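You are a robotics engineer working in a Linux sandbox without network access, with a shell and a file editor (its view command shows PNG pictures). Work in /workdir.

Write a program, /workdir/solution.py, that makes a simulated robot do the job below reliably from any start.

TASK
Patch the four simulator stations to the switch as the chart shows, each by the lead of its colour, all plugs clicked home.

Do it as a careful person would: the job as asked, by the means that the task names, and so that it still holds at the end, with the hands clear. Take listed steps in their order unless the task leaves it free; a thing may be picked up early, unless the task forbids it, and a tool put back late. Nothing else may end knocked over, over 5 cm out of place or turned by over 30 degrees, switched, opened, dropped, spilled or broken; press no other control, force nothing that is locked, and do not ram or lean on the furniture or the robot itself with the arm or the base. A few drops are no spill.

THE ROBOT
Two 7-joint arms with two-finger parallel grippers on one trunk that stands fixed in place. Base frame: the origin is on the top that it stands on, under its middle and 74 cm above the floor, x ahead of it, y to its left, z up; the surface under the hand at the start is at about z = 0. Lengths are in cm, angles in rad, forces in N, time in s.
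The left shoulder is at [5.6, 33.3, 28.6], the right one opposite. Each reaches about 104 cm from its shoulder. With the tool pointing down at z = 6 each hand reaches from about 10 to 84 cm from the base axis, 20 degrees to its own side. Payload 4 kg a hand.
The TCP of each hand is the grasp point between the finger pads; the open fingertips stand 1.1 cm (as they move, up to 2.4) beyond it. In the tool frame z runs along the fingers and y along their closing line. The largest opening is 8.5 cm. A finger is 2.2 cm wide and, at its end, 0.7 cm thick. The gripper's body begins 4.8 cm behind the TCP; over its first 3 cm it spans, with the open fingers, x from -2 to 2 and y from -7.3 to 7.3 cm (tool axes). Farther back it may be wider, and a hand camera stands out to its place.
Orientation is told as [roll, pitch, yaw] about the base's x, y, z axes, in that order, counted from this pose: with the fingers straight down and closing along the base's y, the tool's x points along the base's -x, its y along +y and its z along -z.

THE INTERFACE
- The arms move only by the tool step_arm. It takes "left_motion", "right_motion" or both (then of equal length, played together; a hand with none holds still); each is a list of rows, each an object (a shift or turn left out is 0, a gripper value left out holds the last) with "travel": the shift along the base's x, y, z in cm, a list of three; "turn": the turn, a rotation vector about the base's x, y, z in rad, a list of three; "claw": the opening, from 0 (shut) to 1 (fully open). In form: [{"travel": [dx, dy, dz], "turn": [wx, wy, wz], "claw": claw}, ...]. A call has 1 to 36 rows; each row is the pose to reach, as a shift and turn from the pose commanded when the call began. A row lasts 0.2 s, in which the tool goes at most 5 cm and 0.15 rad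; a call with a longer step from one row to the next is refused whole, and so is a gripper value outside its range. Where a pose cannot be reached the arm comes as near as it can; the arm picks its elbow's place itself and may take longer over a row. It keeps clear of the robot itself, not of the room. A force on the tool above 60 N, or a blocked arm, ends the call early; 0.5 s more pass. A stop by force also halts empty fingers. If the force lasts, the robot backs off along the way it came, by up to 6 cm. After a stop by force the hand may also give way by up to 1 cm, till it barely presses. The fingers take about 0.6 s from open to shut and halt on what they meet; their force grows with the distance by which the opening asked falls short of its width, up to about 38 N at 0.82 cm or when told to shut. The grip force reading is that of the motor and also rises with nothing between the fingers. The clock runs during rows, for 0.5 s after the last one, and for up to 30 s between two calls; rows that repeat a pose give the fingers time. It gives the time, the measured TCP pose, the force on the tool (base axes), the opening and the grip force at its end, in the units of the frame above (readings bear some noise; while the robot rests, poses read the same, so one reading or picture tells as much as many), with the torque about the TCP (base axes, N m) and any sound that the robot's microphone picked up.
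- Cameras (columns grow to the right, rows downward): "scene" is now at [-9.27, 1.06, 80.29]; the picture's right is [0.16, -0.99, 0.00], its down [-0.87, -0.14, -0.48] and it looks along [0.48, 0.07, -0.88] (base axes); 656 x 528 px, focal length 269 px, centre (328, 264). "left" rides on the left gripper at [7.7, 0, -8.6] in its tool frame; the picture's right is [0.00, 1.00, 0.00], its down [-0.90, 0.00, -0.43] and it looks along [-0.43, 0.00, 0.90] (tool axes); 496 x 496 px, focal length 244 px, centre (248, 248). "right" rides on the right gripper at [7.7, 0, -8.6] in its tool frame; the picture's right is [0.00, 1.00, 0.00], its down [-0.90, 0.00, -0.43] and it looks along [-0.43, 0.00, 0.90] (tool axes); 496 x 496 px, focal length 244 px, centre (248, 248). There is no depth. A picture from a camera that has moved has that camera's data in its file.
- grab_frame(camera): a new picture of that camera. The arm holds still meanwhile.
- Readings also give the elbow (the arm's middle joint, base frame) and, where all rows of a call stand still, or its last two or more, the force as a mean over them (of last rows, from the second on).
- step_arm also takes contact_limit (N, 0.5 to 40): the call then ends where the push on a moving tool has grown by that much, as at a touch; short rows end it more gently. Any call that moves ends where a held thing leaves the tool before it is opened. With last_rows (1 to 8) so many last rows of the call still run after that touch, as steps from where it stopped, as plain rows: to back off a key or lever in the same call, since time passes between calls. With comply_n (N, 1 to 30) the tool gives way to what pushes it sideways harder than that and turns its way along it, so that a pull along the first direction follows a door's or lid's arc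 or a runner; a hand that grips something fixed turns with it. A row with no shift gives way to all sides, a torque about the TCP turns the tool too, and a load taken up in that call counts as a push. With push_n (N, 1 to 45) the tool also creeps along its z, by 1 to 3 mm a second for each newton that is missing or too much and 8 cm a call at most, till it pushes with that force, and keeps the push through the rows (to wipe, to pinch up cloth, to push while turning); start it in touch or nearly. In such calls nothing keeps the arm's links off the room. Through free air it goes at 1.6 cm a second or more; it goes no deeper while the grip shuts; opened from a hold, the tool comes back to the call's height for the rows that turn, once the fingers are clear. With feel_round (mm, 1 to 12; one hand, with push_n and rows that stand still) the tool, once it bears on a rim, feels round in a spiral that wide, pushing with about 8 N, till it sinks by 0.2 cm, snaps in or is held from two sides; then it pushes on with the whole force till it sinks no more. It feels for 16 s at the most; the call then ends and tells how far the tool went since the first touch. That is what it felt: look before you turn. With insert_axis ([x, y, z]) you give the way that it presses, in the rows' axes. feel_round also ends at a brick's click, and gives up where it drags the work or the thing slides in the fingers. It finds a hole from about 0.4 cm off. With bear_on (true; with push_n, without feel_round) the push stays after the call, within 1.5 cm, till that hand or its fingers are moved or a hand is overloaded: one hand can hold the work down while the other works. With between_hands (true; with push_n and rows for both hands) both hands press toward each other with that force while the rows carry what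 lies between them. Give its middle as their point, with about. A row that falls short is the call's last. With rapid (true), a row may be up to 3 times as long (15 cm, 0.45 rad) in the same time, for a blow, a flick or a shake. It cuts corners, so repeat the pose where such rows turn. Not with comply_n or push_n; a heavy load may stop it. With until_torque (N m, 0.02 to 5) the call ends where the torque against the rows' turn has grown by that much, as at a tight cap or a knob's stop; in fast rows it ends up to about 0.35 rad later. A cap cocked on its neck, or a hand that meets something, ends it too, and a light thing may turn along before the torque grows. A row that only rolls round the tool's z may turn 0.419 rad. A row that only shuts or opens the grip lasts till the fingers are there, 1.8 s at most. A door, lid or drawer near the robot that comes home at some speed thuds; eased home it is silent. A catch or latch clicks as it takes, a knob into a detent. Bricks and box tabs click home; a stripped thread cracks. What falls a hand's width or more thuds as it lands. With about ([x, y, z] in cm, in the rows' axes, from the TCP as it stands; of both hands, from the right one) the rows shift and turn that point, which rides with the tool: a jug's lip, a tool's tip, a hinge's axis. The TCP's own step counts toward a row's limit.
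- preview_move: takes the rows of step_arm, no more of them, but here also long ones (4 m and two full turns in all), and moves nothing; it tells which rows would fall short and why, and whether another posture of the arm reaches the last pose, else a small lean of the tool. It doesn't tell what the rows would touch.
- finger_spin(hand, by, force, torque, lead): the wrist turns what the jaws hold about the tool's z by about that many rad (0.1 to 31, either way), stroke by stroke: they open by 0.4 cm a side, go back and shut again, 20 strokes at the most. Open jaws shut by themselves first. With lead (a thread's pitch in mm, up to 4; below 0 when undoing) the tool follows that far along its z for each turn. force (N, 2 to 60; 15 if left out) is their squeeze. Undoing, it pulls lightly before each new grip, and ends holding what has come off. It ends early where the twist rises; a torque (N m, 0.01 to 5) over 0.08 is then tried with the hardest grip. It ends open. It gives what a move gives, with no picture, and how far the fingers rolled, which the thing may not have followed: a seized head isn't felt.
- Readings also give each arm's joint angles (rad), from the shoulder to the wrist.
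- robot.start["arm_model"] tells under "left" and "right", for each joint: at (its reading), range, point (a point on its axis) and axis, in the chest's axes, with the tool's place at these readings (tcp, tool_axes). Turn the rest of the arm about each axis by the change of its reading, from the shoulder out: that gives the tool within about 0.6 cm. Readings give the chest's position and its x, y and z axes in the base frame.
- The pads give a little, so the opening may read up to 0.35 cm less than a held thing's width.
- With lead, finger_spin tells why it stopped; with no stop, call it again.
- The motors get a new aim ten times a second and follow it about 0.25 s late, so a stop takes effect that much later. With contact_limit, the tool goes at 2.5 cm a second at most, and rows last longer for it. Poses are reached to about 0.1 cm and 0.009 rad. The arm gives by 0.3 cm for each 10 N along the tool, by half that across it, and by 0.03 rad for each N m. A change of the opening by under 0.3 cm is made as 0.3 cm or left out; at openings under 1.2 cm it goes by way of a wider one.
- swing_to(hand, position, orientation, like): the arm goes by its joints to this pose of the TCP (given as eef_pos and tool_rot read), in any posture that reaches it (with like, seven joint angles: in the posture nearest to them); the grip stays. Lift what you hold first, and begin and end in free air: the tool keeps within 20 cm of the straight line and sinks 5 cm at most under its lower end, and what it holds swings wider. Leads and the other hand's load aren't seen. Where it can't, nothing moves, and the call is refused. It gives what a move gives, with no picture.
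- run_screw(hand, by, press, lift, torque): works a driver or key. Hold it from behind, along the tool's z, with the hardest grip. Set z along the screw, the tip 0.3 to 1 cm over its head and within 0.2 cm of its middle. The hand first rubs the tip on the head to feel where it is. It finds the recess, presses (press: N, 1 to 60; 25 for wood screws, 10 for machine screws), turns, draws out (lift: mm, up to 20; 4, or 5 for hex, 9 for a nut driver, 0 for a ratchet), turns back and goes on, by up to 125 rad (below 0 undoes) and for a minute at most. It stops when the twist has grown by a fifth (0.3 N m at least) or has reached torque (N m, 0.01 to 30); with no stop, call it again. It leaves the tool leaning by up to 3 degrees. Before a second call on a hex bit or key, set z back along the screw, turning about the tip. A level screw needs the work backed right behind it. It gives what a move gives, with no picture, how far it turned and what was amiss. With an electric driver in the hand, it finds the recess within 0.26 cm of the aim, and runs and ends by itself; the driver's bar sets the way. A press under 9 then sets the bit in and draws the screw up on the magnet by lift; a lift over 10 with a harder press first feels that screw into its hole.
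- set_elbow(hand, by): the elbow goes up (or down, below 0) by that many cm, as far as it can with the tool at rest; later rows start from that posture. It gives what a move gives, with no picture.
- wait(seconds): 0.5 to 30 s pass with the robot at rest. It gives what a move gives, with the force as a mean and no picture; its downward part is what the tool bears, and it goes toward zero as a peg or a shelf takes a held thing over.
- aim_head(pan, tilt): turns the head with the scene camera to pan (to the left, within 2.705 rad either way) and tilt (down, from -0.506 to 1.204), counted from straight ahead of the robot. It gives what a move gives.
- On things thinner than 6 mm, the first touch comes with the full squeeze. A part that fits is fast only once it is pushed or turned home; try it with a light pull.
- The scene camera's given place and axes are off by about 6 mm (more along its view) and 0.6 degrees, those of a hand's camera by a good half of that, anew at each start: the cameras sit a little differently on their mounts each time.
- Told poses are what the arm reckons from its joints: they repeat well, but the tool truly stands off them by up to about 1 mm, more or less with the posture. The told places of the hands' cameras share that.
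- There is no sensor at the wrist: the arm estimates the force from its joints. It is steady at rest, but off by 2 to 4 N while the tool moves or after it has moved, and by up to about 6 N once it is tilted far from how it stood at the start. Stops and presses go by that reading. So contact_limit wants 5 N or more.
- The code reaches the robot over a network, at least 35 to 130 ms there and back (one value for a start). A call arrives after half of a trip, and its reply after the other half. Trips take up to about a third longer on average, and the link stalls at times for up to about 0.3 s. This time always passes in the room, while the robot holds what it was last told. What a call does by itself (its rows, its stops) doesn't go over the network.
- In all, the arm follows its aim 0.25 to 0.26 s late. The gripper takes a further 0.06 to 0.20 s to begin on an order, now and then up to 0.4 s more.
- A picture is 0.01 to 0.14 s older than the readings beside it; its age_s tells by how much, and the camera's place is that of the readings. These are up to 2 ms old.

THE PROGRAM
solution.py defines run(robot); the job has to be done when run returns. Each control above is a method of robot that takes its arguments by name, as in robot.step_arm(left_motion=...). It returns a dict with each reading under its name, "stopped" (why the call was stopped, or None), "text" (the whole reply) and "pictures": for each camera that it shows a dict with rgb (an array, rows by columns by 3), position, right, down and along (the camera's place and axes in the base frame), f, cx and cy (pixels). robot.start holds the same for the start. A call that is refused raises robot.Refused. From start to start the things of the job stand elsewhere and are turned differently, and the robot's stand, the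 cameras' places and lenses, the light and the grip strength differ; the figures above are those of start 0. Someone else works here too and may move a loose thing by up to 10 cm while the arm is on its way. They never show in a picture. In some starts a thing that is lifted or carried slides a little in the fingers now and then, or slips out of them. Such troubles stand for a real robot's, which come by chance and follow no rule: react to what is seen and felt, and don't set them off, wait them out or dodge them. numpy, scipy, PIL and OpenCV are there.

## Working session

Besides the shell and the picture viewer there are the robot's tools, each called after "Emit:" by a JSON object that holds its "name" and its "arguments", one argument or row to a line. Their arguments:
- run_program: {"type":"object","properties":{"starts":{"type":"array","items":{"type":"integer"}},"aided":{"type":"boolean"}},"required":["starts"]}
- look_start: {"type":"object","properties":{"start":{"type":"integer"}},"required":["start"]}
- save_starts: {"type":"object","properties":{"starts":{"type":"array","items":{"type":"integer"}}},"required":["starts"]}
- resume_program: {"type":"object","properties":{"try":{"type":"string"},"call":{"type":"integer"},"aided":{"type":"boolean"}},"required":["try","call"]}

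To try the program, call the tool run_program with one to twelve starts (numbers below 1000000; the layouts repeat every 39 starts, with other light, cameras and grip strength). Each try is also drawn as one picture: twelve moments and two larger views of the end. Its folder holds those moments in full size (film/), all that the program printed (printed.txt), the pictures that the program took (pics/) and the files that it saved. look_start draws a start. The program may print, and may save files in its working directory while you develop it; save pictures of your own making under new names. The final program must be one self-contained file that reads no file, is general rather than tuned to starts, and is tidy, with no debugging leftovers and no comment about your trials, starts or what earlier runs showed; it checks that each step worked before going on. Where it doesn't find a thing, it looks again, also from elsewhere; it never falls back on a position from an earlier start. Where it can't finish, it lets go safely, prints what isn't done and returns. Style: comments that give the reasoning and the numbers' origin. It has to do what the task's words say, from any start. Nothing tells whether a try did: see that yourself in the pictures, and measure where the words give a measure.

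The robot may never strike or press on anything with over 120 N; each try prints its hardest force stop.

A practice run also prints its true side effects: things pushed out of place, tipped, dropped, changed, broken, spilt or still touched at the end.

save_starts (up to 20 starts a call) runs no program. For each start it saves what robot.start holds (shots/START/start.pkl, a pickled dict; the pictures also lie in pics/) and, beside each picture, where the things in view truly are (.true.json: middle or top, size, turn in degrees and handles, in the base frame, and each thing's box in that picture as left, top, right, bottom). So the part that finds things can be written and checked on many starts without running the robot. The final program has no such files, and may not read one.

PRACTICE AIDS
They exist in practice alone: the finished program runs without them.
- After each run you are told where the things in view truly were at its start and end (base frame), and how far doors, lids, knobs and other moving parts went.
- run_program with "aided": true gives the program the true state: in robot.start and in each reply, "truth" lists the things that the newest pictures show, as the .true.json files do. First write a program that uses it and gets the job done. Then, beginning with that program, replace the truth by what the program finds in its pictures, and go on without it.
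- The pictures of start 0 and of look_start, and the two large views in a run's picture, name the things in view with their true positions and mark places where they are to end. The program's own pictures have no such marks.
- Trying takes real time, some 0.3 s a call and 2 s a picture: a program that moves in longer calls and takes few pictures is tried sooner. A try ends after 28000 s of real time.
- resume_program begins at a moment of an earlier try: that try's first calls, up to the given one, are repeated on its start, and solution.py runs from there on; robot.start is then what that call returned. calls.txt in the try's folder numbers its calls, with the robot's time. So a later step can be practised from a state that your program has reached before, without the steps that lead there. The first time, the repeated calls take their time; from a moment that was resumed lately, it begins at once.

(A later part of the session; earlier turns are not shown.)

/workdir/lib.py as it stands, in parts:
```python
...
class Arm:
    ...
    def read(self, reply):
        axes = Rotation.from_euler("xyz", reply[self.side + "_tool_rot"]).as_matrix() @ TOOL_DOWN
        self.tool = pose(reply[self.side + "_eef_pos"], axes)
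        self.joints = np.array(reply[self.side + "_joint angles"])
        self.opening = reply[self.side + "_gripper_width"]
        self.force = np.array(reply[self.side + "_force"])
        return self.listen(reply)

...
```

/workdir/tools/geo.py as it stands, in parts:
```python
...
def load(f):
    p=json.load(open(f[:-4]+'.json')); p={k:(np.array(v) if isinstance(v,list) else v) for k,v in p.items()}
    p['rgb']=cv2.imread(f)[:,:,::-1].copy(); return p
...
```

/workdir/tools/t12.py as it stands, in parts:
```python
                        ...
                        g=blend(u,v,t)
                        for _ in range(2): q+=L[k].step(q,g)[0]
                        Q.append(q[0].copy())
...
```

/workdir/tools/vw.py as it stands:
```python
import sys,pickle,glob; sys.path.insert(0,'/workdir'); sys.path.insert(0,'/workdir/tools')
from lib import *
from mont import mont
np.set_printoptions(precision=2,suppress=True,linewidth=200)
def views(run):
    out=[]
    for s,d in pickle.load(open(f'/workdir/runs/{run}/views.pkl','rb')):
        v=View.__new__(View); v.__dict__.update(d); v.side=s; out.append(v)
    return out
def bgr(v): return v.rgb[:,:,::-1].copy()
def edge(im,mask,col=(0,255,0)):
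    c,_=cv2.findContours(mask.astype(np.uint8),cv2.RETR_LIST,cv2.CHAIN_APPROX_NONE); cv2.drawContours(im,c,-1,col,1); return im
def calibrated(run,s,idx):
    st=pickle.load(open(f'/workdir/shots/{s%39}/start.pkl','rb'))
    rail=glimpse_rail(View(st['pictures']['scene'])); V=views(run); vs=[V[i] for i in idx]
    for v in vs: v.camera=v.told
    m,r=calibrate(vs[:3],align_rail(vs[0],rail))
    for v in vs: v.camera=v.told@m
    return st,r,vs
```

```bash
cd /workdir; cat src/h_bench.py; cat tools/dev_log.py; cat tools/res.sh; cat tools/x_resume.py
```

```text
# ---------------------------------------------------------------- getting about the bench

class Bench:
    """What is known of the bench, and the moves through free air."""

    def __init__(self, robot):
        self.robot = robot
        self.arms = [Arm(robot, "right"), Arm(robot, "left")]
        self.rail = None
        self.chart = None
        self.filled = {}            # port: colour of the lead that has clicked into it

    def other(self, arm):
        return self.arms[arm is self.arms[0]]

    def room(self, arm, other_joints=None):
        other = self.other(arm)
        chart = chart_face(self.rail, 6.5, 0.0) if self.chart is None else self.chart       # cautious until measured
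        return Room(self.rail if arm.rail is None else arm.rail, chart, self.filled, arm.linkage,
                    other.linkage, other.joints if other_joints is None else other_joints)

    # ---- in and out among the cords

    def level_shifts(self, tool):
        """Ways out from under the leads' arches; rising there, the hand would hook one."""
        front = (placed(tool, HAND_BALLS[:, :3])[:, 0] + HAND_BALLS[:, 3]).max()
        depth = min(front - self.rail[0, 3] + ARCH_REACH, 15)
        if not self.filled or depth < 2 or tool[2, 3] > ARCH_HEIGHT:
            return []
        return [share * depth * (aside - X) for share in (1, 0.7, 0.4) for aside in (0, 0.3 * Z, 0.4 * Y, -0.4 * Y)]

    @staticmethod
    def rising_shifts(tool, height=18.0):
        rise = min(height - tool[2, 3], 10)
        return [rise * way for way in (Z, Z - 0.6 * X, -tool[:3, 2], Z / 2)] if rise > 2 else []

    def free_ways(self, arm, joints, tool, shifts):
        """(pose, posture) at the end of each straight way that is free, or no tighter than its start."""
        if not len(shifts):
            return []
        room, goals = self.room(arm), shifted(tool, np.array(shifts))
        grace = max(0.15 - room.slack(joints[None])[0], 0)
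        postures, slack = room.trace(np.tile(joints, (len(goals), 1)), [goals], grace=grace)
        return list(zip(goals[slack > 0], postures[slack > 0]))

    def back_away(self, arm, shifts):
        """Take the first free one of the ways; where a cord holds the hand back, return and take another."""
        start, tried = arm.tool, []
        for goal, _ in self.free_ways(arm, arm.joints, start, shifts):
            way = unit(goal[:3, 3] - start[:3, 3])
            if all(way @ other < 0.96 for other in tried):
                if not arm.feels_something([goal], TUG_FORCE):
                    return
                arm.feels_something([start], SNAG_FORCE)
                tried.append(way)

    def withdraw(self, arm, upward=False):
        """Into free air: on the level as the hand came in, or upward where its own cord now lies in that way."""
        if upward:
            back = -arm.tool[:3, 2]
            self.back_away(arm, [far * unit(way) for far in (10, 5) for way in (back, back + Z, Z, back - X, Z - X)])
            self.back_away(arm, self.rising_shifts(arm.tool, ARCH_HEIGHT + 4))
        else:
            self.back_away(arm, self.level_shifts(arm.tool))
            self.back_away(arm, self.rising_shifts(arm.tool))

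    def travel(self, arm, posture, goal=None):
        """Go to a posture.  A swing feels nothing, so near the cords the hand goes on by guarded, straight moves."""
        room, way_in = self.room(arm), []
        if goal is not None and room.slack(posture[None], aloft=True)[0] < 0:
            for shifts in (self.level_shifts, self.rising_shifts):
                for outer in self.free_ways(arm, posture, goal, shifts(goal))[:1]:
                    way_in, (goal, posture) = [goal] + way_in, outer
        for variant in range(4):
            way = room.swings(arm.joints, posture, variant)
            if way is not None and arm.swing(way, goal):
                if way_in:
                    arm.move(way_in, contact_limit=SNAG_FORCE)
                return
            if variant % 2:             # the tight place may be where the arm is
                self.back_away(arm, [far * unit(way) for far in (8, 4)
                                     for way in (Z, Z - X, Z + Y, Z - Y, -arm.tool[:3, 2], -X, X, Y, -Y)])
        raise Setback(f"no free way for the {arm.side} arm")

    def park(self, arm):
        """Out of the other arm's way, with the wrist left as it is if that is shorter."""
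        if not arm.parked:
            flipped = PARKED * [1, 1, 1, 1, 1, -1, 1] - [0, 0, 0, 0, np.pi, 0, 0]
            options = np.array([PARKED, flipped, flipped + [0, 0, 0, 0, 5.6, 0, 0]])
            options[:, 6] = np.clip(arm.joints[6], -2.6, 2.6)
            self.travel(arm, options[np.argmin(swing_length(arm.joints, options))])
            arm.parked = True

    # ---- looking

    def is_open(self, points, eye):
        """Could a plug be at these points, and be seen there past the boxes and the mast?"""
        lines = points[:, None] + unit(eye - points)[:, None] * np.arange(0.5, 14, 0.7)[:, None]
        far = points[:, None] + (eye - points)[:, None] * np.linspace(0.1, 1, 10)[:, None]
        off_chart = (points - self.chart[:3, 3]) @ self.chart[:3, 2] > 1.2
        return off_chart & (gap_to_boxes(self.rail, lines).min(1) > 0) & (gap_to_balls(far, Room.MAST).min(1) > 0)

    def view_from(self, arm, goals, costs):
        """A picture from the pose that is best reached high above everything; a list of one, or empty."""
        if not len(goals):
            return []
        seeds = np.array([arm.joints, [0.3, 0.6, -0.3, 1.6, 0.2, 1.3, 2.0], [0.3, 0.6, -0.3, 1.6, 0.2, 1.3, -1.0]])
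        goals, costs = np.repeat(goals, len(seeds), 0), np.repeat(costs, len(seeds))
        q, found = arm.linkage.solve(goals, np.resize(seeds, (len(goals), 7)))
        slack = self.room(arm, PARKED).slack(q, aloft=True)
        costs = costs + swing_length(arm.joints, q) - 0.5 * np.minimum(slack, 3)
        usable = np.flatnonzero(found & (slack > 0.5))
        for best in usable[np.argsort(costs[usable])][:7:3]:
            self.park(self.other(arm))
            try:
                self.travel(arm, q[best], goals[best])
            except Setback as setback:
                print(setback)
            else:
                return [arm.picture()]
        return []

    def view_of(self, arm, target, distance, headings, tilt=(0.0, 0.0), apart_from=()):
        """A view of a target, 11 cm or more from some others; the hand may lean by 20 degrees more to get there."""
        leans = [(0, 0), (0.35, 0), (-0.35, 0), (0, 0.35), (0, -0.35)]
        goals = np.array([viewing_pose(target, distance, heading, np.add(tilt, lean))
                          for heading in headings for lean in leans])
        good = np.ones(len(goals), bool)
        for view in apart_from:
            good &= np.linalg.norm(eye_of(goals) - view.camera[:3, 3], axis=1) > 11
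        return self.view_from(arm, goals[good], np.tile([0, 1, 1, 1, 1], len(headings))[good])

    def look_at(self, arm, target):
        """Two views of a place, some 15 cm apart; fewer where the arm can't get there."""
        views, headings = [], (0, 0.4, -0.4, 0.8, -0.8)
        for tilt in sorted([(0.24, 0.08), (-0.24, -0.12)], key=lambda tilt: tilt[0] * (arm.tool[1, 3] - target[1])):
            views += (self.view_of(arm, target, 30, headings, tilt, views)
                      or self.view_of(arm, target, 37, headings, tilt, views))
        return views

    def look_across(self, arm, place, across):
        """A view of a place from 30 degrees or more toward either end of a direction; a list of one, or empty."""
        tilts = [far * np.array([np.cos(angle), np.sin(angle)]) for far in (0.4, 0.65) for angle in np.arange(8) * np.pi / 4]
        goals = np.array([viewing_pose(place, far, heading, tilt)
                          for far in (23, 29) for heading in (0, 0.8, -0.8) for tilt in tilts])
        sights = eye_of(goals) - place
        slants = np.abs(unit(sights) @ across)
        good = (slants > 0.5) & self.is_open(np.tile(place, (len(goals), 1)), place + sights)
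        return self.view_from(arm, goals[good], (0.15 * np.linalg.norm(sights, axis=1) - 4 * slants)[good])

    def find_rail(self):
        """The rail's rough place, from the head; if it isn't seen, from other angles."""
        self.rail = glimpse_rail(View(self.robot.start["pictures"]["scene"]))
        for pan in (0.2, 0.7, -0.4):
            if self.rail is None:
                self.robot.aim_head(pan=pan, tilt=1.0)
                self.rail = glimpse_rail(View(self.robot.grab_frame(camera="scene")["pictures"]["scene"]))
        if self.rail is None:
            raise Setback("the switch was not found")

    def survey(self, arm):
        """Measure the rail with this arm's camera, and that camera's mount with it; gives the views."""
        stations, middle, switch = placed(self.rail, [(0, y, BOX_TOP) for y in (-13, -5, 5)])
        sights = [(middle, 25, (0, 0.2, -0.2)), (stations, 21, (0.75, 0.6)), (switch, 21, (-0.75, -0.6))]
        for distance in (0, 3, 7):
            views = []
            for target, far, headings in sights:
                views += (self.view_of(arm, target, far + distance, headings)
                          or self.view_of(arm, middle, far + distance + 4, headings))
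            rail = align_rail(views[0], self.rail) if len(views) > 1 else None
            found = rail is not None and calibrate(views, rail)
            if found:
                arm.mount, arm.rail = found
                self.rail = arm.rail
                return views
        raise Setback(f"the {arm.side} camera could not measure the ports")

    def study_chart(self, arm, views):
        """Where the chart stands, and {colour: its two ports}; more views are added until it is legible."""
        for y, height, far in ((-12, 15, 27), (-2, 15, 27), (-20, 13, 25), (6, 13, 25), (-8, 16, 34), (-8, 10, 24)):
            target = placed(self.rail, [9 + CHART_SLOPE * height, y, height])
            views = views + self.view_of(arm, target, far, (0, 0.2, -0.2), (0, -0.4))
            chart = locate_chart(views, arm.rail) if len(views) > 4 else None
            patches = chart is not None and read_chart(chart_rows(views, chart), port_labels(views, arm.rail))
            if patches:
                self.chart = chart
                return patches
        raise Setback("the chart could not be read")

# ---- development logging
import sys, pickle, time, traceback, functools, builtins
_run = run; CAP = 1700
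def run(robot):
    np.set_printoptions(precision=2, suppress=True, linewidth=220)
    LOG, TXT, JL, ST = [], [], [], dict(clock=0, truth=None, n=0)
    def say(*a): TXT.append('%6.1f #%d v%d ' % (ST['clock'], ST['n'], len(LOG)) + ' '.join(str(x) for x in a))
    G = globals(); STUCK = []
    G['print'] = lambda *a: (say('PRINT', *a) if not hasattr(a[0], 'told') else None)
    def call2(r):
        a = ST['P'].arm; return dict(a.play([{'travel': [0, 0, 0]}]), stopped=r['stopped'], text='')
    class Spy:
        Refused = robot.Refused; start = robot.start
        def __getattr__(self, name):
            def call(**k):
                ST['n'] += 1
                if ST['clock'] > CAP: raise TimeoutError('cap')
                try: r = getattr(robot, name)(**k)
                except robot.Refused as e:
                    say('REFUSAL', name, k.get('hand'), str(e)[:60], 'from', JL and JL[-1][2].get(k.get('hand')), 'like', np.array(k.get('like', 0)).round(3).tolist()); raise
                ST['clock'] = r.get('clock', ST['clock'])
                if r.get('truth') and r.get('pictures'): ST['truth'] = r['truth']
                heard = [l for l in r['text'].split('\n') if 'heard' in l or 'first touch' in l]
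                if r.get('stopped') or heard:
                    sides = [s for s in ('left', 'right') if s + '_motion' in k]
                    say('   ', name, {a: b for a, b in k.items() if 'motion' not in a and a not in ('position','orientation','like')}, r.get('stopped'), heard, ['F%s at%s w%.2f' % (np.array(r[s + '_force']), np.array(r[s + '_eef_pos']), r[s + '_gripper_width']) for s in sides])
                    if 'feel_round' in k and ST.get('P') and ST['P'].held is not None:
                        P = ST['P']; P.arm.read(r); say('    SEAT est', np.linalg.solve(P.arm.rail, P.arm.tool @ P.held)[:3, 3] - [0, PORT_OFFSETS[ST['port']], SEATED_HEIGHT], 'wiggle %.2f' % P.arm.wiggle()); r = call2(r)
                ST['text'] = r['text']; JL.append((ST['n'], name, {s: r.get(s + '_joint angles') for s in ('left', 'right')}))
                if name == 'preview_move' and 'short' in r['text']: say('PREVIEW', r['text'][:260])
                return r
            return call
    def truths(colour):
        return [(np.array(t['centre']), round(t['yaw']), t['tilt'], t['foot_top_z'][1]) for t in ST['truth'] or [] if t['name'] == colour + ' network plug']
    def near(c, p): return sorted(truths(c), key=lambda t: np.linalg.norm(t[0] - p))[:1]
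    def ps(P): return '%s nose%s roll%.0f' % (P[:3, 3], P[:3, 0], np.degrees(np.arctan2(P[2, 1], P[2, 2])))
    def hs(H): 
        G = np.linalg.inv(H); return 'tip%s lean%.1f' % (G[:3, 3] + FINGER_REACH * G[:3, 2], np.degrees(np.arctan2(-G[2, 2], G[0, 2])))
    def wrap(owner, name, show, before=None):
        if not isinstance(owner, dict) and not hasattr(owner, name): return
        f = getattr(owner, name) if not isinstance(owner, dict) else owner[name]
        def g(*a, **k):
            t = time.process_time()
            if before: before(*a)
            try: r = f(*a, **k)
            except Setback as e:
                if not hasattr(e, 'told'): say('SETBACK in', name, ':', e, [l for l in ST['text'].split('\n') if 'short' in l] if 'short' in str(e) else '', mis()); e.told = 1; 'no free way' in str(e) and STUCK.append(ST['travel'])
                raise
            m = show(r, *a) if show else None
            if m: say(name, m, '(%.1fs)' % (time.process_time() - t))
            return r
        if isinstance(owner, dict): owner[name] = g
        else: setattr(owner, name, g)
    wrap(Arm, 'picture', lambda v, arm: LOG.append((arm.side, dict(rgb=v.rgb, told=v.told, camera=v.camera, focal=v.focal, centre=v.centre, tool=v.tool, opening=v.opening, truth=[t for t in ST['truth'] or [] if 'plug' in t['name']], note=None))))
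    wrap(G, 'fit_plug', lambda r, *a: ST.update(fit=r))
    def mis(): return 'mis %.2f/%.2f' % ST['fit'][1:] if ST.get('fit') else 'nofit'
    def cs(C):
        if not C: return 'none'
        r = C.route
        return '%s plug%s port %s lean %.0f roll %.2f cost %.1f %s way%s' % (C.arm.side, C.plug[:2, 3].round(), r.port, np.degrees(r.lean), r.frame[2, 1], C.cost, ps(r.goal) if r.port is None else r.goal[:2, 2].round(), r.way)
    wrap(Patcher, '__init__', lambda r, s, *a: ST.update(P=s))
    wrap(Patcher, 'survey', lambda r, s, arm: '%s %s' % (arm.side, arm.rail[:2, 3]))
    wrap(Patcher, 'study_chart', lambda r, *a: str(r))
    wrap(Patcher, 'look_for', lambda r, s, c, *a: '%s %s %s T%s' % (c, s.arm.side, [ps(p) for p in r[0]], [t for t in truths(c) if not 6.5 < t[0][2] < 6.95]))
    wrap(Patcher, 'way_to_port', lambda r, *a: cs(r) if len(a) == 3 else None); wrap(Patcher, 'way_to_spot', lambda r, *a: cs(r))
    wrap(Patcher, 'look_again', lambda r, s, c, *a: LOG[-1][1].update(note=('near', c, r)) or ps(r) + ' ' + mis())
    wrap(Patcher, 'grip', lambda r, s, c, *a: 'w %.2f %s' % (s.arm.opening, hs(s.held)))
    wrap(Patcher, 'onward_route', lambda r, *a: 'port %d seat%s run %s way%s' % (r.port, r.goal[:2, 2].round(), r.run_in, r.way))
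    wrap(Patcher, 'check_hold', lambda r, s, c, *a: LOG[-1][1].update(note=('held', c, s.arm.tool @ s.held)) or '%s %s at %s T%s' % (hs(s.held), mis(), placed(s.arm.tool @ s.held, [.65, 0, 0]), near(c, s.arm.tool[:3, 3])))
    wrap(Patcher, 'push_home', lambda r, s, c, R: 'DONE %s %d' % (c, R.port), lambda s, c, R: ST.update(port=R.port))
    wrap(Arm, 'press_down', lambda r, a, n: 'snap' if a.latches > n else 'NOSNAP F%s' % a.force)
    wrap(Patcher, 'arrange', lambda r, s, *a: str(r) + str(s.last_seen))
    wrap(Arm, 'wiggle', lambda r, a: '%.2f' % r if sys._getframe(2).f_code.co_name != 'call' else None); wrap(Patcher, 'push_from_behind', lambda r, *a: 'done'); wrap(G, 'lying_on', lambda r, *a: str(dict(r)))
    wrap(Patcher, 'cord_holds', lambda r, *a: '%d' % len(r)); wrap(RoutePlanner, 'pull', lambda r, s, h, l, y: r and '%s lean %.0f to %s' % (ps(h), np.degrees(l), r[1][-1][:3, 3])); wrap(Patcher, 'pull_cord', lambda r, s, c: 'pulled T%s' % truths(c))
    wrap(Patcher, 'travel', None, lambda s, arm, q, goal=None: ST.update(travel=dict(side=arm.side, a=arm.joints, b=q, goal=goal, rail=s.rail, chart=s.chart, filled=dict(s.filled), other=s.other(arm).joints)))
    wrap(Patcher, 'inspect', lambda r, s: 'filled %s latches %d' % (sorted(s.filled), sum(a.latches for a in s.arms)))
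    wrap(G, 'unfilled_share', lambda r, v, c, p: '%s %s %s' % (c, p[:2, 3], r and round(r, 2)) if sys._getframe(2).f_code.co_name == 'inspect' or sys._getframe(3).f_code.co_name == 'inspect' and sys._getframe(2).f_code.co_name != 'showing' else None)
    wrap(Patcher, 'in_port', lambda r, s, c, p, v: '%s %d %s T%s' % (c, p, r and ('%s %.2f/%.2f' % (np.linalg.solve(s.arm.rail, r.pose)[:3, 3] - [0, PORT_OFFSETS[p], SEATED_HEIGHT], r.misfit, r.unfilled)), near(c, port_points(s.rail)[p])) if p in s.filled or (r and r.unfilled < .3) else None)
    wrap(Patcher, 'look_across', lambda r, s, arm, p, a: 'none' if not r else None)
    wrap(Patcher, 'withdraw', lambda r, s, arm, *a: 'to %s' % arm.tool[:3, 3])
    wrap(Patcher, 'lay_down', lambda r, *a: 'laid')
    for name in G.get('EXTRA_WRAPS', []): wrap(Patcher, name, lambda r, *a: 'ok ' + str(r)[:150])
    wrap(Patcher, 'back_away', None)
    for name in ('advance', 'let_go', 'plug_in'): wrap(Patcher, name, None)
    try: _run(Spy())
    except TimeoutError: say('CAP')
    except Exception: say('CRASH', traceback.format_exc()); builtins.print(TXT[-1][-150:])
    finally:
        P = ST.get('P')
        say('END filled', sorted(P.filled) if P else None, 'setbacks', sum('SETBACK' in l for l in TXT)); builtins.print(TXT[-1])
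        pickle.dump(STUCK, open('stuck.pkl', 'wb'))
        pickle.dump(JL, open('joints.pkl', 'wb'))
        open('log.txt', 'w').write('\n'.join(TXT) + '\n')
        pickle.dump(LOG, open('views.pkl', 'wb'))
#!/bin/bash
# res.sh RUN CALL colour 'x,y,z' steps
cd /workdir; tools/build.sh; cd tools; python state.py $1 $2 "P.last_seen['$3']=np.array([$4])
n=len(P.filled)
for i in range($5):
    try: P.advance('$3')
    except Setback as e: print(e); P.let_go()
    if len(P.filled)>n: break"; cd ..; cat lib.py tools/dev_log.py tools/x_resume.py | sed 's/CAP = [0-9]*/CAP = 9000/' > solution.py; python -m py_compile solution.py

def restore(robot, S):
    P=Patcher(robot); P.chart=np.array(S['chart']); P.filled=dict(S['filled'])
    for a in P.arms: a.mount=np.array(S['mount'][a.side]); P.rail=a.rail=np.array(S['rail'][a.side])
    P.arms[0].latches=len(P.filled)
    P.patches={'red':(2,5),'yellow':(0,6),'green':(4,7),'purple':(1,8)}
    P.last_seen={c:placed(P.rail,[-12,8 if c in('red','green') else -10,0]) for c in P.patches}
    return P
STATE={'mount': {'left': [[0.999967, -0.000928, 0.0081, 0.486827], [0.000874, 0.999978, 0.006611, -0.542205], [-0.008106, -0.006604, 0.999945, 0.315202], [0.0, 0.0, 0.0, 1.0]], 'right': [[0.999999, 0.00015, -0.001045, 0.052356], [-0.000151, 0.999999, -0.001388, -0.084997], [0.001045, 0.001388, 0.999998, -0.569973], [0.0, 0.0, 0.0, 1.0]]}, 'rail': {'left': [[0.999998, -0.002137, 0.0, 41.695174], [0.002137, 0.999998, 0.0, 15.977686], [0.0, 0.0, 1.0, 0.0], [0.0, 0.0, 0.0, 1.0]], 'right': [[0.99999, -0.004448, 0.0, 41.653199], [0.004448, 0.99999, 0.0, 16.002139], [0.0, 0.0, 1.0, 0.0], [0.0, 0.0, 0.0, 1.0]]}, 'chart': [[0.505503, -0.018136, -0.862634, 51.212251], [0.00917, 0.999836, -0.015648, 7.998009], [0.862776, 0.0, 0.505587, 0.0], [0.0, 0.0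, 0.0, 1.0]], 'filled': {2: 'red'}}
def _run(robot):
    P=restore(robot,STATE)
    P.last_seen['red']=np.array([39,16,.7])
    n=len(P.filled)
    for i in range(3):
        try: P.advance('red')
        except Setback as e: print(e); P.let_go()
        if len(P.filled)>n: break
```

```bash
cd /workdir; cat src/c_route.py; ls runs | tail -30
```

```text
# ---------------------------------------------------------------- routes of a plug

SEATED_HEIGHT = BOX_TOP + BOOT_HALF[0]                  # of the boot's middle
CARRY_HEIGHT = SEATED_HEIGHT + NOSE_LENGTH + 0.35       # the nose just clears the boxes
DRAW_BACK = 4.5                                         # takes the fingers off a seated plug and its cord
# Leans of the fingers from the plug's axis (see grip_pose), the best first.  A flatter hand meets
# the bench when it takes the plug; a steeper one meets it, or the boxes, when it plugs in.
PLUGGING_LEANS = np.radians([54, 46, 62, 38, -54, 70, -62, 30, -48, 24])
CARRYING_LEANS = np.radians([80, 62, 100, -80, 48, 118, 34])

AWKWARD_COST = 12.0             # costs count roughly in rad of joint travel; a plain route has 3 to 8

# A route: the posture over the plug, the plug's frame and the lean of the grip, the frame's pose at
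# the goal, the kind of way there (see carry), and for a port its number, the level run before it
# and whether the hand leans awkwardly there.
Route = namedtuple("Route", "cost posture frame lean goal way port run_in awkward", defaults=(None, None, False))


def _heading_and_tilt(tools):
    axes = tools[..., :3, :3] @ TOOL_DOWN
    quaternion = Rotation.from_matrix(axes).as_quat()
    heading = 2 * np.arctan2(quaternion[..., 2:3], quaternion[..., 3:])
    return heading, Rotation.from_matrix(turn(-heading * Z) @ axes).as_rotvec()


def swivel_between(a, b, near=0.0):
    """The hand's turn about the vertical from a to b; of the possible ones, that nearest to the one given."""
    change = (_heading_and_tilt(b)[0] - _heading_and_tilt(a)[0])[..., 0]
    return near + (change - near + np.pi) % (2 * np.pi) - np.pi


def carry(a, b, way):
    """Tool poses from a to b on a straight line.

    The way is two numbers: about how far the hand swivels, and how much its tilting
    comes before (above 0) or after its swivelling, which steers round a straight wrist.
    """
    (heading, tilt), (_, end_tilt) = _heading_and_tilt(a), _heading_and_tilt(b)
    swivel, haste = swivel_between(a, b, way[..., 0])[..., None], way[..., 1:]
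    return [pose(a[..., :3, 3] + share * (b[..., :3, 3] - a[..., :3, 3]),
                 turn((heading + (share - early) * swivel) * Z) @ turn(tilt + (share + early) * (end_tilt - tilt)) @ TOOL_DOWN)
            for share in (0.2, 0.4, 0.6, 0.8, 1.0) for early in [haste * share * (1 - share)]]


def grip_frames(plug):
    """The plug's frame for each way that the hand could come at it, the best first."""
    frames = []
    for quarter in range(4):
        axes = plug[:3, :3] @ turn(quarter * np.pi / 2 * X)
        roll = np.arctan2(axes[2, 1], axes[2, 2])
        if abs(axes[2, 0]) > 0.9:                       # standing: any face will do
            frames.append((0.0, pose(plug[:3, 3], axes)))
            continue
        # Closing fingers mostly turn the plug flat between them, so the hand need not match its roll:
        # it follows as far as it stays clear of the bench, or rolls to keep its knuckles off a box.
        for hand_roll in (np.clip(roll, -0.3, 0.3), -0.13, 0.13, -0.26, 0.26, -0.42, 0.42):
            if abs(hand_roll - roll) < 0.8:
                frames.append((0.5 * abs(hand_roll) + abs(hand_roll - roll),
                               pose(plug[:3, 3], axes @ turn((hand_roll - roll) * X))))
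    return [frame for _, frame in sorted(frames, key=lambda item: item[0])]


def off_bench(tool):
    """The same pose, raised if a corner of the open fingers would meet the bench."""
    corners = np.array([(x, y, FINGER_REACH) for x in (-FINGER_HALF_WIDTH, FINGER_HALF_WIDTH) for y in (-1.6, 1.6)])
    lowest = (corners @ tool[2, :3]).min() + tool[2, 3]
    return shifted(tool, max(0.0, 0.12 - lowest) * Z)


def grasp_pose(frame, lean):
    return off_bench(frame @ grip_pose(lean))


def followed(frame, plug):
    """A grip's frame moved onto a newer sighting of its plug, keeping the hand's roll."""
    return pose(plug[:3, 3], turn(np.cross(frame[:3, 0], plug[:3, 0])) @ frame[:3, :3])


def raised(tools, plugs):
    """The same poses with the plug at carrying height."""
    return shifted(tools, np.maximum(CARRY_HEIGHT - plugs[..., 2:3, 3], 4.0) * Z)


def is_wide_grip(frame, plug):
    """Do fingers that close along the frame's y take the plug across its wide side?"""
    return abs(frame[:3, 1] @ plug[:3, 1]) > np.sqrt(0.5)


def seat_poses(rail, port, wide_grip):
    """Poses of the gripped plug's frame in a port; the port's wide side lies along the row."""
    tops = [-X, X] if wide_grip else [-Y, Y]
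    return [rail @ plug_pose([0, PORT_OFFSETS[port], SEATED_HEIGHT], -Z, top) for top in tops]


def leans_forward(seat):
    """Does the hand lean toward the robot when it has the plug's frame at this pose?"""
    return seat[0, 2] < -0.5


def docking_way(seated_tool, run_in):
    """In front of the port, over it, in it, and drawn back.

    The plug comes in level from the front, under the arches of other leads;
    its nose sweeps away a cord that lies on the port.
    """
    over = shifted(seated_tool, (CARRY_HEIGHT - SEATED_HEIGHT) * Z)
    return shifted(over, -run_in * X), over, seated_tool, shifted(seated_tool, -DRAW_BACK * seated_tool[:3, 2])


class Chains:
    """Many trial motions at once: each has a posture, the pose it stands at, its slack, cost and choices."""

    def __init__(self, **columns):
        self.__dict__.update(columns)

    @classmethod
    def starting(cls, postures, tool, costs):
        count = len(postures)
        return cls(q=postures, first=postures, number=np.arange(count), cost=costs + np.zeros(count),
                   tool=np.tile(tool, (count, 1, 1)), slack=np.full(count, np.inf))

    def __len__(self):
        return len(self.q)

    def where(self, index, **more):
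        return Chains(**{**{name: column[index] for name, column in vars(self).items()}, **more})

    def follow(self, room, waypoints):
        """The chains that get through the waypoints."""
        q, slack = room.trace(self.q, waypoints, self.slack)
        alive = slack > 0
        return self.where(alive, q=q[alive], slack=slack[alive],
                          tool=np.broadcast_to(waypoints[-1], self.tool.shape)[alive])

    def carried(self, room, waypoints):
        """The chains that get to the first waypoint by some way, and through the rest; the best first."""
        index, ways = [], []
        for i, short in enumerate(swivel_between(self.tool, waypoints[0])):
            swivels = [short, short - np.copysign(2 * np.pi, short)][:1 + (abs(short) > 1.4)]
            ways += product(swivels, (0.0, 0.7, -0.7))
            index += [i] * (len(ways) - len(index))
        ways = np.array(ways)
        going = self.where(index, way=ways, cost=self.cost[index] + np.abs(ways) @ [0.8, 0.5])
        going = going.follow(room, carry(going.tool, waypoints[0], ways) + list(waypoints[1:]))
        going.cost = going.cost + 1.5 * np.maximum(2.0 - going.slack, 0)
        return going.where(np.argsort(going.cost))


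class RoutePlanner:
    """Finds a grip and postures in which one arm can take a plug all the way to its goal."""

    def __init__(self, room, joints):
        self.room, self.joints = room, joints

    def may_reach(self, tools):
        """A quick test: the wrist, 31 cm behind the TCP, between elbow folded and elbow stretched."""
        wrist = tools[..., :3, 3] - 31 * tools[..., :3, 2]
        far = np.linalg.norm(wrist - self.room.linkage.points[1], axis=-1)
        return (far > 25) & (far < 72.5) & self.room.hand_fits(tools) & self.room.wrist_fits(wrist)

    def lift(self, plug, lean):
        """The grip's frame and the chains that have lifted the plug with this lean; or None."""
        frames = grip_frames(plug)
        grasps = np.array([grasp_pose(frame, lean) for frame in frames]).reshape(-1, 4, 4)
        for i in np.flatnonzero((grasps[:, 2, 2] < -0.35) & self.may_reach(grasps))[:2]:
            above = raised(grasps[i], frames[i])
            q = self.room.postures(above, self.joints)
            askew = np.sort(np.abs(frames[i][:3, 1] @ plug[:3, 1:3]))[0]
            chains = Chains.starting(q, above, 0.6 * swing_length(self.joints, q) + 12 * askew)
            chains = chains.follow(self.room, [grasps[i], above])
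            if len(chains):
                return frames[i], chains
        return None

    def dock(self, chains, frame, lean, port, wide_grip):
        """{a chain's number: its best Route into the port}."""
        routes = {}
        options = [(AWKWARD_COST * awkward + 2.0 * (run_in < 2), seat, run_in, awkward)
                   for seat in seat_poses(self.room.rail, port, wide_grip) for run_in in (4.0, 1.0)
                   for awkward in [self.room.is_awkward(port, seat)]]
        for extra, seat, run_in, awkward in sorted(options, key=lambda option: option[0]):
            waypoints = np.array(docking_way(seat @ grip_pose(lean), run_in))
            hopeful = chains.where([number not in routes or routes[number].cost > cost + extra + 1.5
                                    for number, cost in zip(chains.number, chains.cost)])
            if len(hopeful) and self.may_reach(waypoints).all():
                done = hopeful.carried(self.room, waypoints)
                way_out = -X if leans_forward(seat) else unit(Z - waypoints[-1][:3, 2])
                cramped = self.room.trace(done.q, [shifted(waypoints[-1], 8 * way_out)])[1] <= 0 if len(done) else 0
                for cost, number, first, way in zip(done.cost + extra + 2.5 * cramped, done.number, done.first, done.way):
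                    if number not in routes or cost < routes[number].cost:
                        routes[number] = Route(cost, first, frame, lean, seat, way, port, run_in, awkward)
        return routes

    def to_port(self, plug, lean, ports, doubt):
        """The best Route with this lean into one of the ports ({port: its cost}); or None.

        The plug may lie on its other face than it seems to; a posture that
        has no way for that case costs the doubt more.
        """
        frame, chains = self.lift(plug, lean) or (None, None)
        routes = []
        for port, cost in ports.items() if chains else ():
            wide_grip = is_wide_grip(frame, plug)
            likely = self.dock(chains, frame, lean, port, wide_grip)
            other = self.dock(chains, frame, lean, port, not wide_grip) if doubt else {}
            routes += [route._replace(cost=route.cost + cost + doubt * (number not in other or other[number].awkward))
                       for number, route in likely.items()]
            routes += [route._replace(cost=route.cost + cost + 3 * doubt) for route in other.values()]
        return min(routes, key=lambda route: route.cost, default=None)

    def onward(self, tool, frame, lean, port, wide_grip):
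        """The Route into the port for a plug that is in the fingers; or None."""
        chains = Chains.starting(self.joints[None], tool, 0.0).follow(self.room, [raised(tool, frame)])
        return self.dock(chains, frame, lean, port, wide_grip).get(0) if len(chains) else None

    def to_spot(self, frame, chains, lean, spot):
        """The Route by which one of the chains lays the plug on a spot of the bench; or None."""
        goal = grasp_pose(spot, lean)
        done = chains.carried(self.room, [raised(goal, spot), goal]) if self.may_reach(goal) else ()
        return Route(done.cost[0], done.first[0], frame, lean, spot, done.way[0]) if len(done) else None

    def pull(self, hold, lean, y):
        """(posture, way): down over a cord, with it to the bench before the boxes, and toward the robot to some y; or None."""
        frame, chains = self.lift(hold, lean) or (None, None)
        depth = self.room.rail[0, 3] - hold[0, 3]
        for far in (26, 21, 16) if chains else ():
            grasp, out = grasp_pose(frame, lean), min(depth - 9, 0) * X
            low = [off_bench(shifted(grasp, shift - grasp[2, 3] * Z)) for shift in (out, [depth - far, y - hold[1, 3], 0])]
            way = [raised(grasp, frame), grasp, shifted(grasp, out), *low]
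            done = chains.follow(self.room, way) if far > depth + 6 else ()
            if len(done):
                return done.first[done.cost.argmin()], way
        return None
022_start1
022_start10
022_start13
022_start17
022_start2
022_start4
022_start5
022_start6
022_start7
022_start8
022_start9
023_start5
024_start0
024_start1
024_start10
024_start13
024_start17
024_start2
024_start4
024_start5
024_start6
024_start7
024_start8
024_start9
025_start2
026_start2
027_start2
028_start2
029_start8
030_start8
```

```bash
cd /workdir; cut -c1-330 runs/030_start8/log.txt | head -60; ls runs/030_start8; cat runs/030_start8/printed.txt | tail -30 | cut -c1-300
```

```text
 242.5 #9 v3 look_for red right ['[38.9  16.35  1.  ] nose[-0.01 -1.   -0.  ] roll88'] T[(array([38.9, 15.6,  1. ]), 172, 90, 1.7)] (2.1s)
 242.5 #9 v3 way_to_port none (0.0s)
 242.5 #9 v3 way_to_spot none (0.1s)
 272.4 #26 v9 cord_holds 8 (1.4s)
 272.4 #26 v9 pull [35.74 34.47  5.62] nose[-0.3   0.82 -0.48] roll0 lean 62 to [15.33 16.37  2.7 ] (0.1s)
 318.1 #39 v9     step_arm {'contact_limit': 11} stopped in row 12 (right hand): the force on the tool changed by as much as was asked; the commanded pose now lies on the row's line, as far along as the tool got [] ['F[ 4.6 -1.   1. ] at[19.77 20.11  2.94] w1.15']
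 326.9 #42 v9 withdraw to [19.71 20.13 16.29] (0.0s)
 326.9 #42 v9 pull_cord pulled T[(array([41.7, 22.9,  6.8]), -90, 2, 8.6), (array([38.9, 15.6,  1. ]), 172, 90, 1.7)] (2.8s)
 344.2 #52 v14 look_for red right ['[33.57 15.44  0.66] nose[-0.38 -0.93 -0.  ] roll0'] T[(array([41.6, 22.7,  7. ]), -90, 4, 8.9), (array([33.3, 14.8,  0.7]), 156, 90, 1.3)] (4.6s)
 344.2 #52 v14 way_to_port right plug[34. 15.] port 5 lean 70 roll 0.00 cost 10.5 [-1. -0.] way[-1.18 -0.7 ] (1.7s)
 359.8 #56 v15 look_again [33.57 15.42  0.65] nose[-0.39 -0.92 -0.  ] roll0 mis 0.19/0.08 (0.6s)
 363.8 #58 v16 look_again [33.58 15.39  0.64] nose[-0.4  -0.92  0.  ] roll-0 mis 0.20/0.09 (0.9s)
 367.6 #60 v16 grip w 1.39 tip[-0.01 -0.    0.07] lean70.3 (1.6s)
 367.6 #61 v16 onward_route port 5 seat[-1. -0.] run 4.0 way[-1.15 -0.7 ] (0.1s)
 371.8 #63 v17 check_hold tip[-0.05 -0.05  0.07] lean70.2 mis 0.07/0.04 at [33.35 14.7   9.14] T[(array([33.4, 14.7,  9.2]), 157, 90, 9.9)] (0.1s)
 376.8 #65 v18 check_hold tip[-0.   -0.02  0.07] lean70.2 mis 0.09/0.04 at [37.71  8.83  8.47] T[(array([37.7,  8.8,  8.5]), 90, 1, 10.4)] (0.1s)
 388.8 #67 v18     step_arm {'push_n': 10, 'feel_round': 4, 'insert_axis': [0, 0, -1]} stopped in row 5 (right hand): it sank and bears again, or is held from two sides; the commanded pose is now the measured one ['the right tool went since the first touch: [-0.2, -0.11, -0.6]'] ['F[1.3 0.  3.6] at[39.17  8.73  8.46] w1.39']
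 391.9 #70 v18     SEAT est [-0.14 -0.04  0.37] wiggle 0.09
 402.9 #81 v18     step_arm {} None ['heard: snap'] ['F[ 1.5 -6.8 41. ] at[39.23  8.77  7.89] w1.39']
 403.9 #82 v18 press_down snap (0.0s)
 403.9 #82 v18 push_home DONE red 5 (0.1s)
 414.7 #86 v18 withdraw to [29.13 10.88 18.03] (0.0s)
 414.7 #86 v18 END filled [2, 5] setbacks 0
calls.txt
film
film.png
joints.pkl
log.txt
pics
printed.txt
solution.py
stuck.pkl
views.pkl
 414.7 #86 v18 END filled [2, 5] setbacks 0
```

```bash
cd /workdir; python - <<'E'
import pickle,numpy as np,glob
for r in ['024_start8','029_start8','030_start8']:
    L=pickle.load(open(f'runs/{r}/views.pkl','rb'))
    last=None
    for i,(s,v) in enumerate(L):
        ts=[t for t in v['truth'] if t['name']=='red network plug' and t['centre'][2]>6]
        key=str([(t['centre'],t['tilt'],t['foot_top_z']) for t in ts])
        if ts and key!=last: print(r,i,key); last=key
E
```

```text
024_start8 16 [([31.2, 18.7, 9.1], 90, [8.4, 9.7])]
024_start8 17 [([37.8, 22.7, 8.5], 3, [6.6, 10.4])]
024_start8 18 [([41.7, 22.9, 6.8], 2, [4.9, 8.6])]
029_start8 0 [([41.7, 22.9, 6.8], 2, [4.9, 8.6])]
029_start8 9 [([41.6, 22.9, 6.9], 4, [5.0, 8.8])]
029_start8 17 [([41.6, 22.9, 7.0], 4, [5.1, 8.9])]
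030_start8 0 [([41.7, 22.9, 6.8], 2, [4.9, 8.6])]
030_start8 9 [([41.6, 22.7, 7.0], 4, [5.1, 8.9])]
030_start8 16 [([41.6, 22.8, 7.0], 3, [5.1, 8.9]), ([33.4, 14.7, 9.2], 90, [8.5, 9.9])]
030_start8 17 [([41.6, 22.8, 7.0], 3, [5.1, 8.9]), ([37.7, 8.8, 8.5], 1, [6.6, 10.4])]
```

```bash
cd /workdir; python - <<'E'
import pickle,numpy as np,glob,collections
C=collections.Counter()
for r in sorted(glob.glob('runs/02[0-4]_*')):
    try: L=pickle.load(open(f'{r}/views.pkl','rb'))
    except: continue
    seen={}
    for i,(s,v) in enumerate(L):
        for t in v['truth']:
            if 6<t['centre'][2]<7.6 and t['tilt']<15:
                k=(t['name'],round(t['centre'][1]))
                seen.setdefault(k,[]).append((t['centre'][2],t['foot_top_z'][0]))
    for k,l in seen.items():
        C[l[-1]]+=1
        zs=[a for a,b in l]
        if max(zs)>=7.0: print(r,k,[z for j,z in enumerate(zs) if j==0 or z!=zs[j-1]])
print(sorted(C.items()))
E
```

```text
  File "<stdin>", line 8, in <module>
KeyError: 'truth'
```

```bash
cd /workdir; python - <<'E'
import pickle,numpy as np,glob,collections
C=collections.Counter()
for r in sorted(glob.glob('runs/02[0-4]_*')):
    try: L=pickle.load(open(f'{r}/views.pkl','rb'))
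    except: continue
    seen={}
    for i,(s,v) in enumerate(L):
        for t in v.get('truth') or []:
            if 6<t['centre'][2]<7.6 and t['tilt']<15:
                k=(t['name'],round(t['centre'][1]))
                seen.setdefault(k,[]).append((t['centre'][2],t['foot_top_z'][0],t['tilt']))
    for k,l in seen.items():
        C[l[-1]]+=1
        zs=[a for a,b,c in l]
        if max(zs)>=7.0: print(r,k,[z for j,z in enumerate(zs) if j==0 or z!=zs[j-1]])
print(sorted(C.items()))
E
```

```text
[((6.8, 4.9, 0), 29), ((6.8, 4.9, 1), 40), ((6.8, 4.9, 2), 13), ((6.8, 4.9, 3), 3), ((6.9, 5.0, 4), 1)]
```

```bash
cd /workdir; head -3 runs/030_start8/calls.txt | cut -c1-200; tail -3 runs/030_start8/calls.txt | cut -c1-200; cat tools/build.sh; cat tools/state.py; grep -h "in_port" runs/024_start{0,4,5}/log.txt | cut -c1-200 | tail -24
```

```text
1 1.2 s step_arm
2 3.0 s step_arm
3 5.7 s swing_to
196 407.4 s step_arm
197 410.5 s step_arm
198 414.7 s step_arm
#!/bin/bash
# build.sh [extra dev file appended]
cd /workdir; cat src/[a-z]_*.py > lib.py; cp lib.py solution.py
if [ -n "$1" ]; then cat "$1" >> solution.py; fi
python -m py_compile solution.py
# rebuild a Patcher's knowledge from a run's views and log
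from vw import *
import re
def state(run, upto):
    s=int(run.split('start')[1]); V=views(run); L=open(f'/workdir/runs/{run}/log.txt').read()
    st=pickle.load(open(f'/workdir/shots/{s%39}/start.pkl','rb')); st['text']=''
    out=dict(mount={},rail={})
    for m in re.finditer(r'v(\d+) survey (\w+) \[\s*([\d.]+)\s+([\d.]+)',L):
        n=int(m.group(1)); vs=V[n-3:n]; side=m.group(2)
        out['mount'][side]=np.linalg.solve(vs[0].told,vs[0].camera) if False else None
        rail0=pose([float(m.group(3)),float(m.group(4)),0],np.eye(3))
        for v in vs: v.camera=v.told
        mount,rail=calibrate(vs,align_rail(vs[0],rail0)); out['mount'][side]=mount; out['rail'][side]=rail
    n=int(re.search(r'v(\d+) study_chart',L).group(1)); side=V[n-1].side
    out['chart']=locate_chart([v for v in V[:n] if v.side==side],out['rail'][side])
    out['filled']={int(m.group(3)):m.group(2) for m in re.finditer(r'#(\d+) v\d+ push_home DONE (\w+) (\d)',L) if int(m.group(1))<=upto}
    return st,V,out
APPLY='''
def restore(robot, S):
    P=Patcher(robot); P.chart=np.array(S['chart']); P.filled=dict(S['filled'])
    for a in P.arms: a.mount=np.array(S['mount'][a.side]); P.rail=a.rail=np.array(S['rail'][a.side])
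    P.arms[0].latches=len(P.filled)
    P.patches={'red':(2,5),'yellow':(0,6),'green':(4,7),'purple':(1,8)}
    P.last_seen={c:placed(P.rail,[-12,8 if c in('red','green') else -10,0]) for c in P.patches}
    return P
'''
exec(APPLY)
def lit(x): return {k:lit(v) for k,v in x.items()} if isinstance(x,dict) else (np.round(x,6).tolist() if isinstance(x,np.ndarray) else x)
if __name__=='__main__':
    # state.py RUN CALL 'python body using P' -> tools/x_resume.py (append after dev_log)
    st,V,S=state(sys.argv[1],int(sys.argv[2]))
    open('/workdir/tools/x_resume.py','w').write(APPLY+'STATE=%r\n'%lit(S)+'def _run(robot):\n    P=restore(robot,STATE)\n'+''.join('    '+l+'\n' for l in sys.argv[3].split('\n')))
1095.6 #470 v108 in_port yellow 0 [ 0.06 -0.04  0.1 ] 0.34/0.05 T[(array([41.7, 24.6,  6.8]), 91, 1, 8.6)] (0.1s)
1095.6 #470 v108 in_port purple 1 [-0.01 -0.04  0.02] 0.15/0.06 T[(array([41.7, 21.2,  6.8]), -90, 1, 8.6)] (0.1s)
1095.6 #470 v108 in_port red 2 [-0.    0.06 -0.05] 0.12/0.08 T[(array([41.7, 17.8,  6.8]), 90, 0, 8.6)] (0.0s)
1095.6 #470 v108 in_port green 4 [-0.01  0.01 -0.07] 0.23/0.19 T[(array([41.7, 11. ,  6.8]), 90, 0, 8.6)] (0.1s)
1106.3 #478 v111 in_port purple 8 [ 0.04 -0.01 -0.  ] 0.22/0.16 T[(array([ 41.7, -13. ,   6.8]), 90, 0, 8.6)] (0.1s)
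1106.3 #478 v111 in_port red 5 [0.04 0.02 0.08] 0.14/0.09 T[(array([41.7,  3.8,  6.8]), 89, 0, 8.6)] (0.1s)
1106.3 #478 v111 in_port yellow 6 [ 0.02 -0.08 -0.03] 0.28/0.11 T[(array([41.7, -1.8,  6.8]), 90, 1, 8.6)] (0.1s)
1106.3 #478 v111 in_port green 7 [0.05 0.05 0.04] 0.33/0.23 T[(array([41.7, -7.4,  6.8]), 90, 1, 8.6)] (0.1s)
1151.9 #516 v114 in_port yellow 0 [0.   0.06 0.18] 0.36/0.21 T[(array([36.7, 24.6,  6.8]), 90, 2, 8.7)] (0.1s)
1151.9 #516 v114 in_port purple 1 [ 0.   -0.04 -0.04] 0.18/0.03 T[(array([36.7, 21.2,  6.8]), 89, 0, 8.6)] (0.1s)
1151.9 #516 v114 in_port red 2 [ 0.01 -0.02  0.01] 0.22/0.16 T[(array([36.7, 17.8,  6.8]), 90, 0, 8.6)] (0.1s)
1151.9 #516 v114 in_port green 4 [-0.01 -0.09 -0.11] 0.16/0.13 T[(array([36.7, 11. ,  6.8]), 91, 1, 8.7)] (0.0s)
1160.6 #523 v117 in_port purple 8 [-0.05 -0.05 -0.09] 0.20/0.12 T[(array([ 36.7, -13. ,   6.8]), 89, 0, 8.6)] (0.1s)
1160.6 #523 v117 in_port red 5 [-0.04  0.05 -0.14] 0.15/0.09 T[(array([36.7,  3.8,  6.8]), 91, 1, 8.6)] (0.1s)
1160.6 #523 v117 in_port yellow 6 [-0.06 -0.07 -0.21] 0.29/0.06 T[(array([36.7, -1.8,  6.8]), 90, 1, 8.6)] (0.1s)
1160.6 #523 v117 in_port green 7 [-0.02  0.02  0.11] 0.26/0.23 T[(array([36.7, -7.4,  6.8]), 90, 0, 8.6)] (0.1s)
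1247.0 #565 v128 in_port yellow 0 [-0.04  0.    0.  ] 0.21/0.09 T[(array([36.7, 24.6,  6.8]), 90, 1, 8.7)] (0.1s)
1247.0 #565 v128 in_port purple 1 [0.   0.07 0.03] 0.46/0.28 T[(array([36.7, 21.2,  6.8]), 90, 1, 8.6)] (0.1s)
1247.0 #565 v128 in_port red 2 [ 0.    0.05 -0.06] 0.37/0.29 T[(array([36.7, 17.8,  6.8]), 91, 0, 8.6)] (0.1s)
1247.0 #565 v128 in_port green 4 [ 0.   -0.03 -0.1 ] 0.33/0.25 T[(array([36.7, 11. ,  6.8]), 91, 1, 8.6)] (0.1s)
```

```bash
cd /workdir; python - <<'E'
s=open('tools/x_resume.py').read()
s=s.replace("'filled': {2: 'red'}","'filled': {5: 'red'}").replace("np.array([39,16,.7])","np.array([41.7,22.8,6.8])").replace("range(3)","range(2)")
open('tools/x_resume.py','w').write(s)
E
tools/build.sh; cat lib.py tools/dev_log.py tools/x_resume.py | sed 's/CAP = [0-9]*/CAP = 9000/' > solution.py; python -m py_compile solution.py; tail -9 solution.py
```

```text
STATE={'mount': {'left': [[0.999967, -0.000928, 0.0081, 0.486827], [0.000874, 0.999978, 0.006611, -0.542205], [-0.008106, -0.006604, 0.999945, 0.315202], [0.0, 0.0, 0.0, 1.0]], 'right': [[0.999999, 0.00015, -0.001045, 0.052356], [-0.000151, 0.999999, -0.001388, -0.084997], [0.001045, 0.001388, 0.999998, -0.569973], [0.0, 0.0, 0.0, 1.0]]}, 'rail': {'left': [[0.999998, -0.002137, 0.0, 41.695174], [0.002137, 0.999998, 0.0, 15.977686], [0.0, 0.0, 1.0, 0.0], [0.0, 0.0, 0.0, 1.0]], 'right': [[0.99999, -0.004448, 0.0, 41.653199], [0.004448, 0.99999, 0.0, 16.002139], [0.0, 0.0, 1.0, 0.0], [0.0, 0.0, 0.0, 1.0]]}, 'chart': [[0.505503, -0.018136, -0.862634, 51.212251], [0.00917, 0.999836, -0.015648, 7.998009], [0.862776, 0.0, 0.505587, 0.0], [0.0, 0.0, 0.0, 1.0]], 'filled': {5: 'red'}}
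def _run(robot):
    P=restore(robot,STATE)
    P.last_seen['red']=np.array([41.7,22.8,6.8])
    n=len(P.filled)
    for i in range(2):
        try: P.advance('red')
        except Setback as e: print(e); P.let_go()
        if len(P.filled)>n: break
```

Emit:
{"name": "resume_program", "arguments": {
  "try": "030_start8",
  "call": 198,
  "aided": true
}}

```text
start 8: the program ran to its end; ended at 511 s after 55 calls; force stops 0; side effects: none; picture: runs/031_start8/film.png
truly, at the start (base frame, cm): red patch lead middle [34.3, 32.0, 0.3]; red network plug middle [31.1, 18.7, 0.7], turned 175.0 degrees; red network plug middle [35.3, 18.4, 0.7], turned 175.0 degrees; yellow patch lead middle [32.5, -9.5, 0.3]; yellow network plug middle [29.8, 4.0, 0.7], turned 3.0 degrees; yellow network plug middle [34.0, 4.2, 0.7], turned 3.0 degrees; green patch lead middle [19.8, 28.7, 0.3]; green network plug middle [21.9, 15.2, 0.7], turned -162.0 degrees; green network plug middle [25.9, 16.5, 0.7], turned -162.0 degrees; purple patch lead middle [26.2, -1.3, 0.3]; purple network plug middle [27.0, 10.1, 0.7], turned 15.0 degrees; purple network plug middle [31.0, 11.2, 0.7], turned 15.0 degrees; patch chart middle [61.1, 15.4, 13.3], turned -89.0 degrees
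truly, at the end (base frame, cm): red patch lead middle [39.2, 17.6, 6.5]; red network plug middle [41.7, 22.8, 6.8], turned -90.0 degrees; red network plug middle [41.7, 8.8, 6.8], turned 91.0 degrees; yellow patch lead middle [32.5, -9.5, 0.3]; yellow network plug middle [29.8, 4.0, 0.7], turned 3.0 degrees; yellow network plug middle [34.0, 4.2, 0.7], turned 3.0 degrees; green patch lead middle [15.9, 24.8, 0.3]; green network plug middle [21.7, 13.8, 0.7], turned -135.0 degrees; green network plug middle [24.2, 13.1, 0.7], turned -148.0 degrees; purple patch lead middle [26.2, -1.3, 0.3]; purple network plug middle [26.7, 10.0, 0.7], turned 18.0 degrees; purple network plug middle [31.0, 11.2, 0.7], turned 15.0 degrees; patch chart middle [61.1, 15.4, 13.3], turned -89.0 degrees
 510.6 #55 v11 END filled [2, 5] setbacks 1
```

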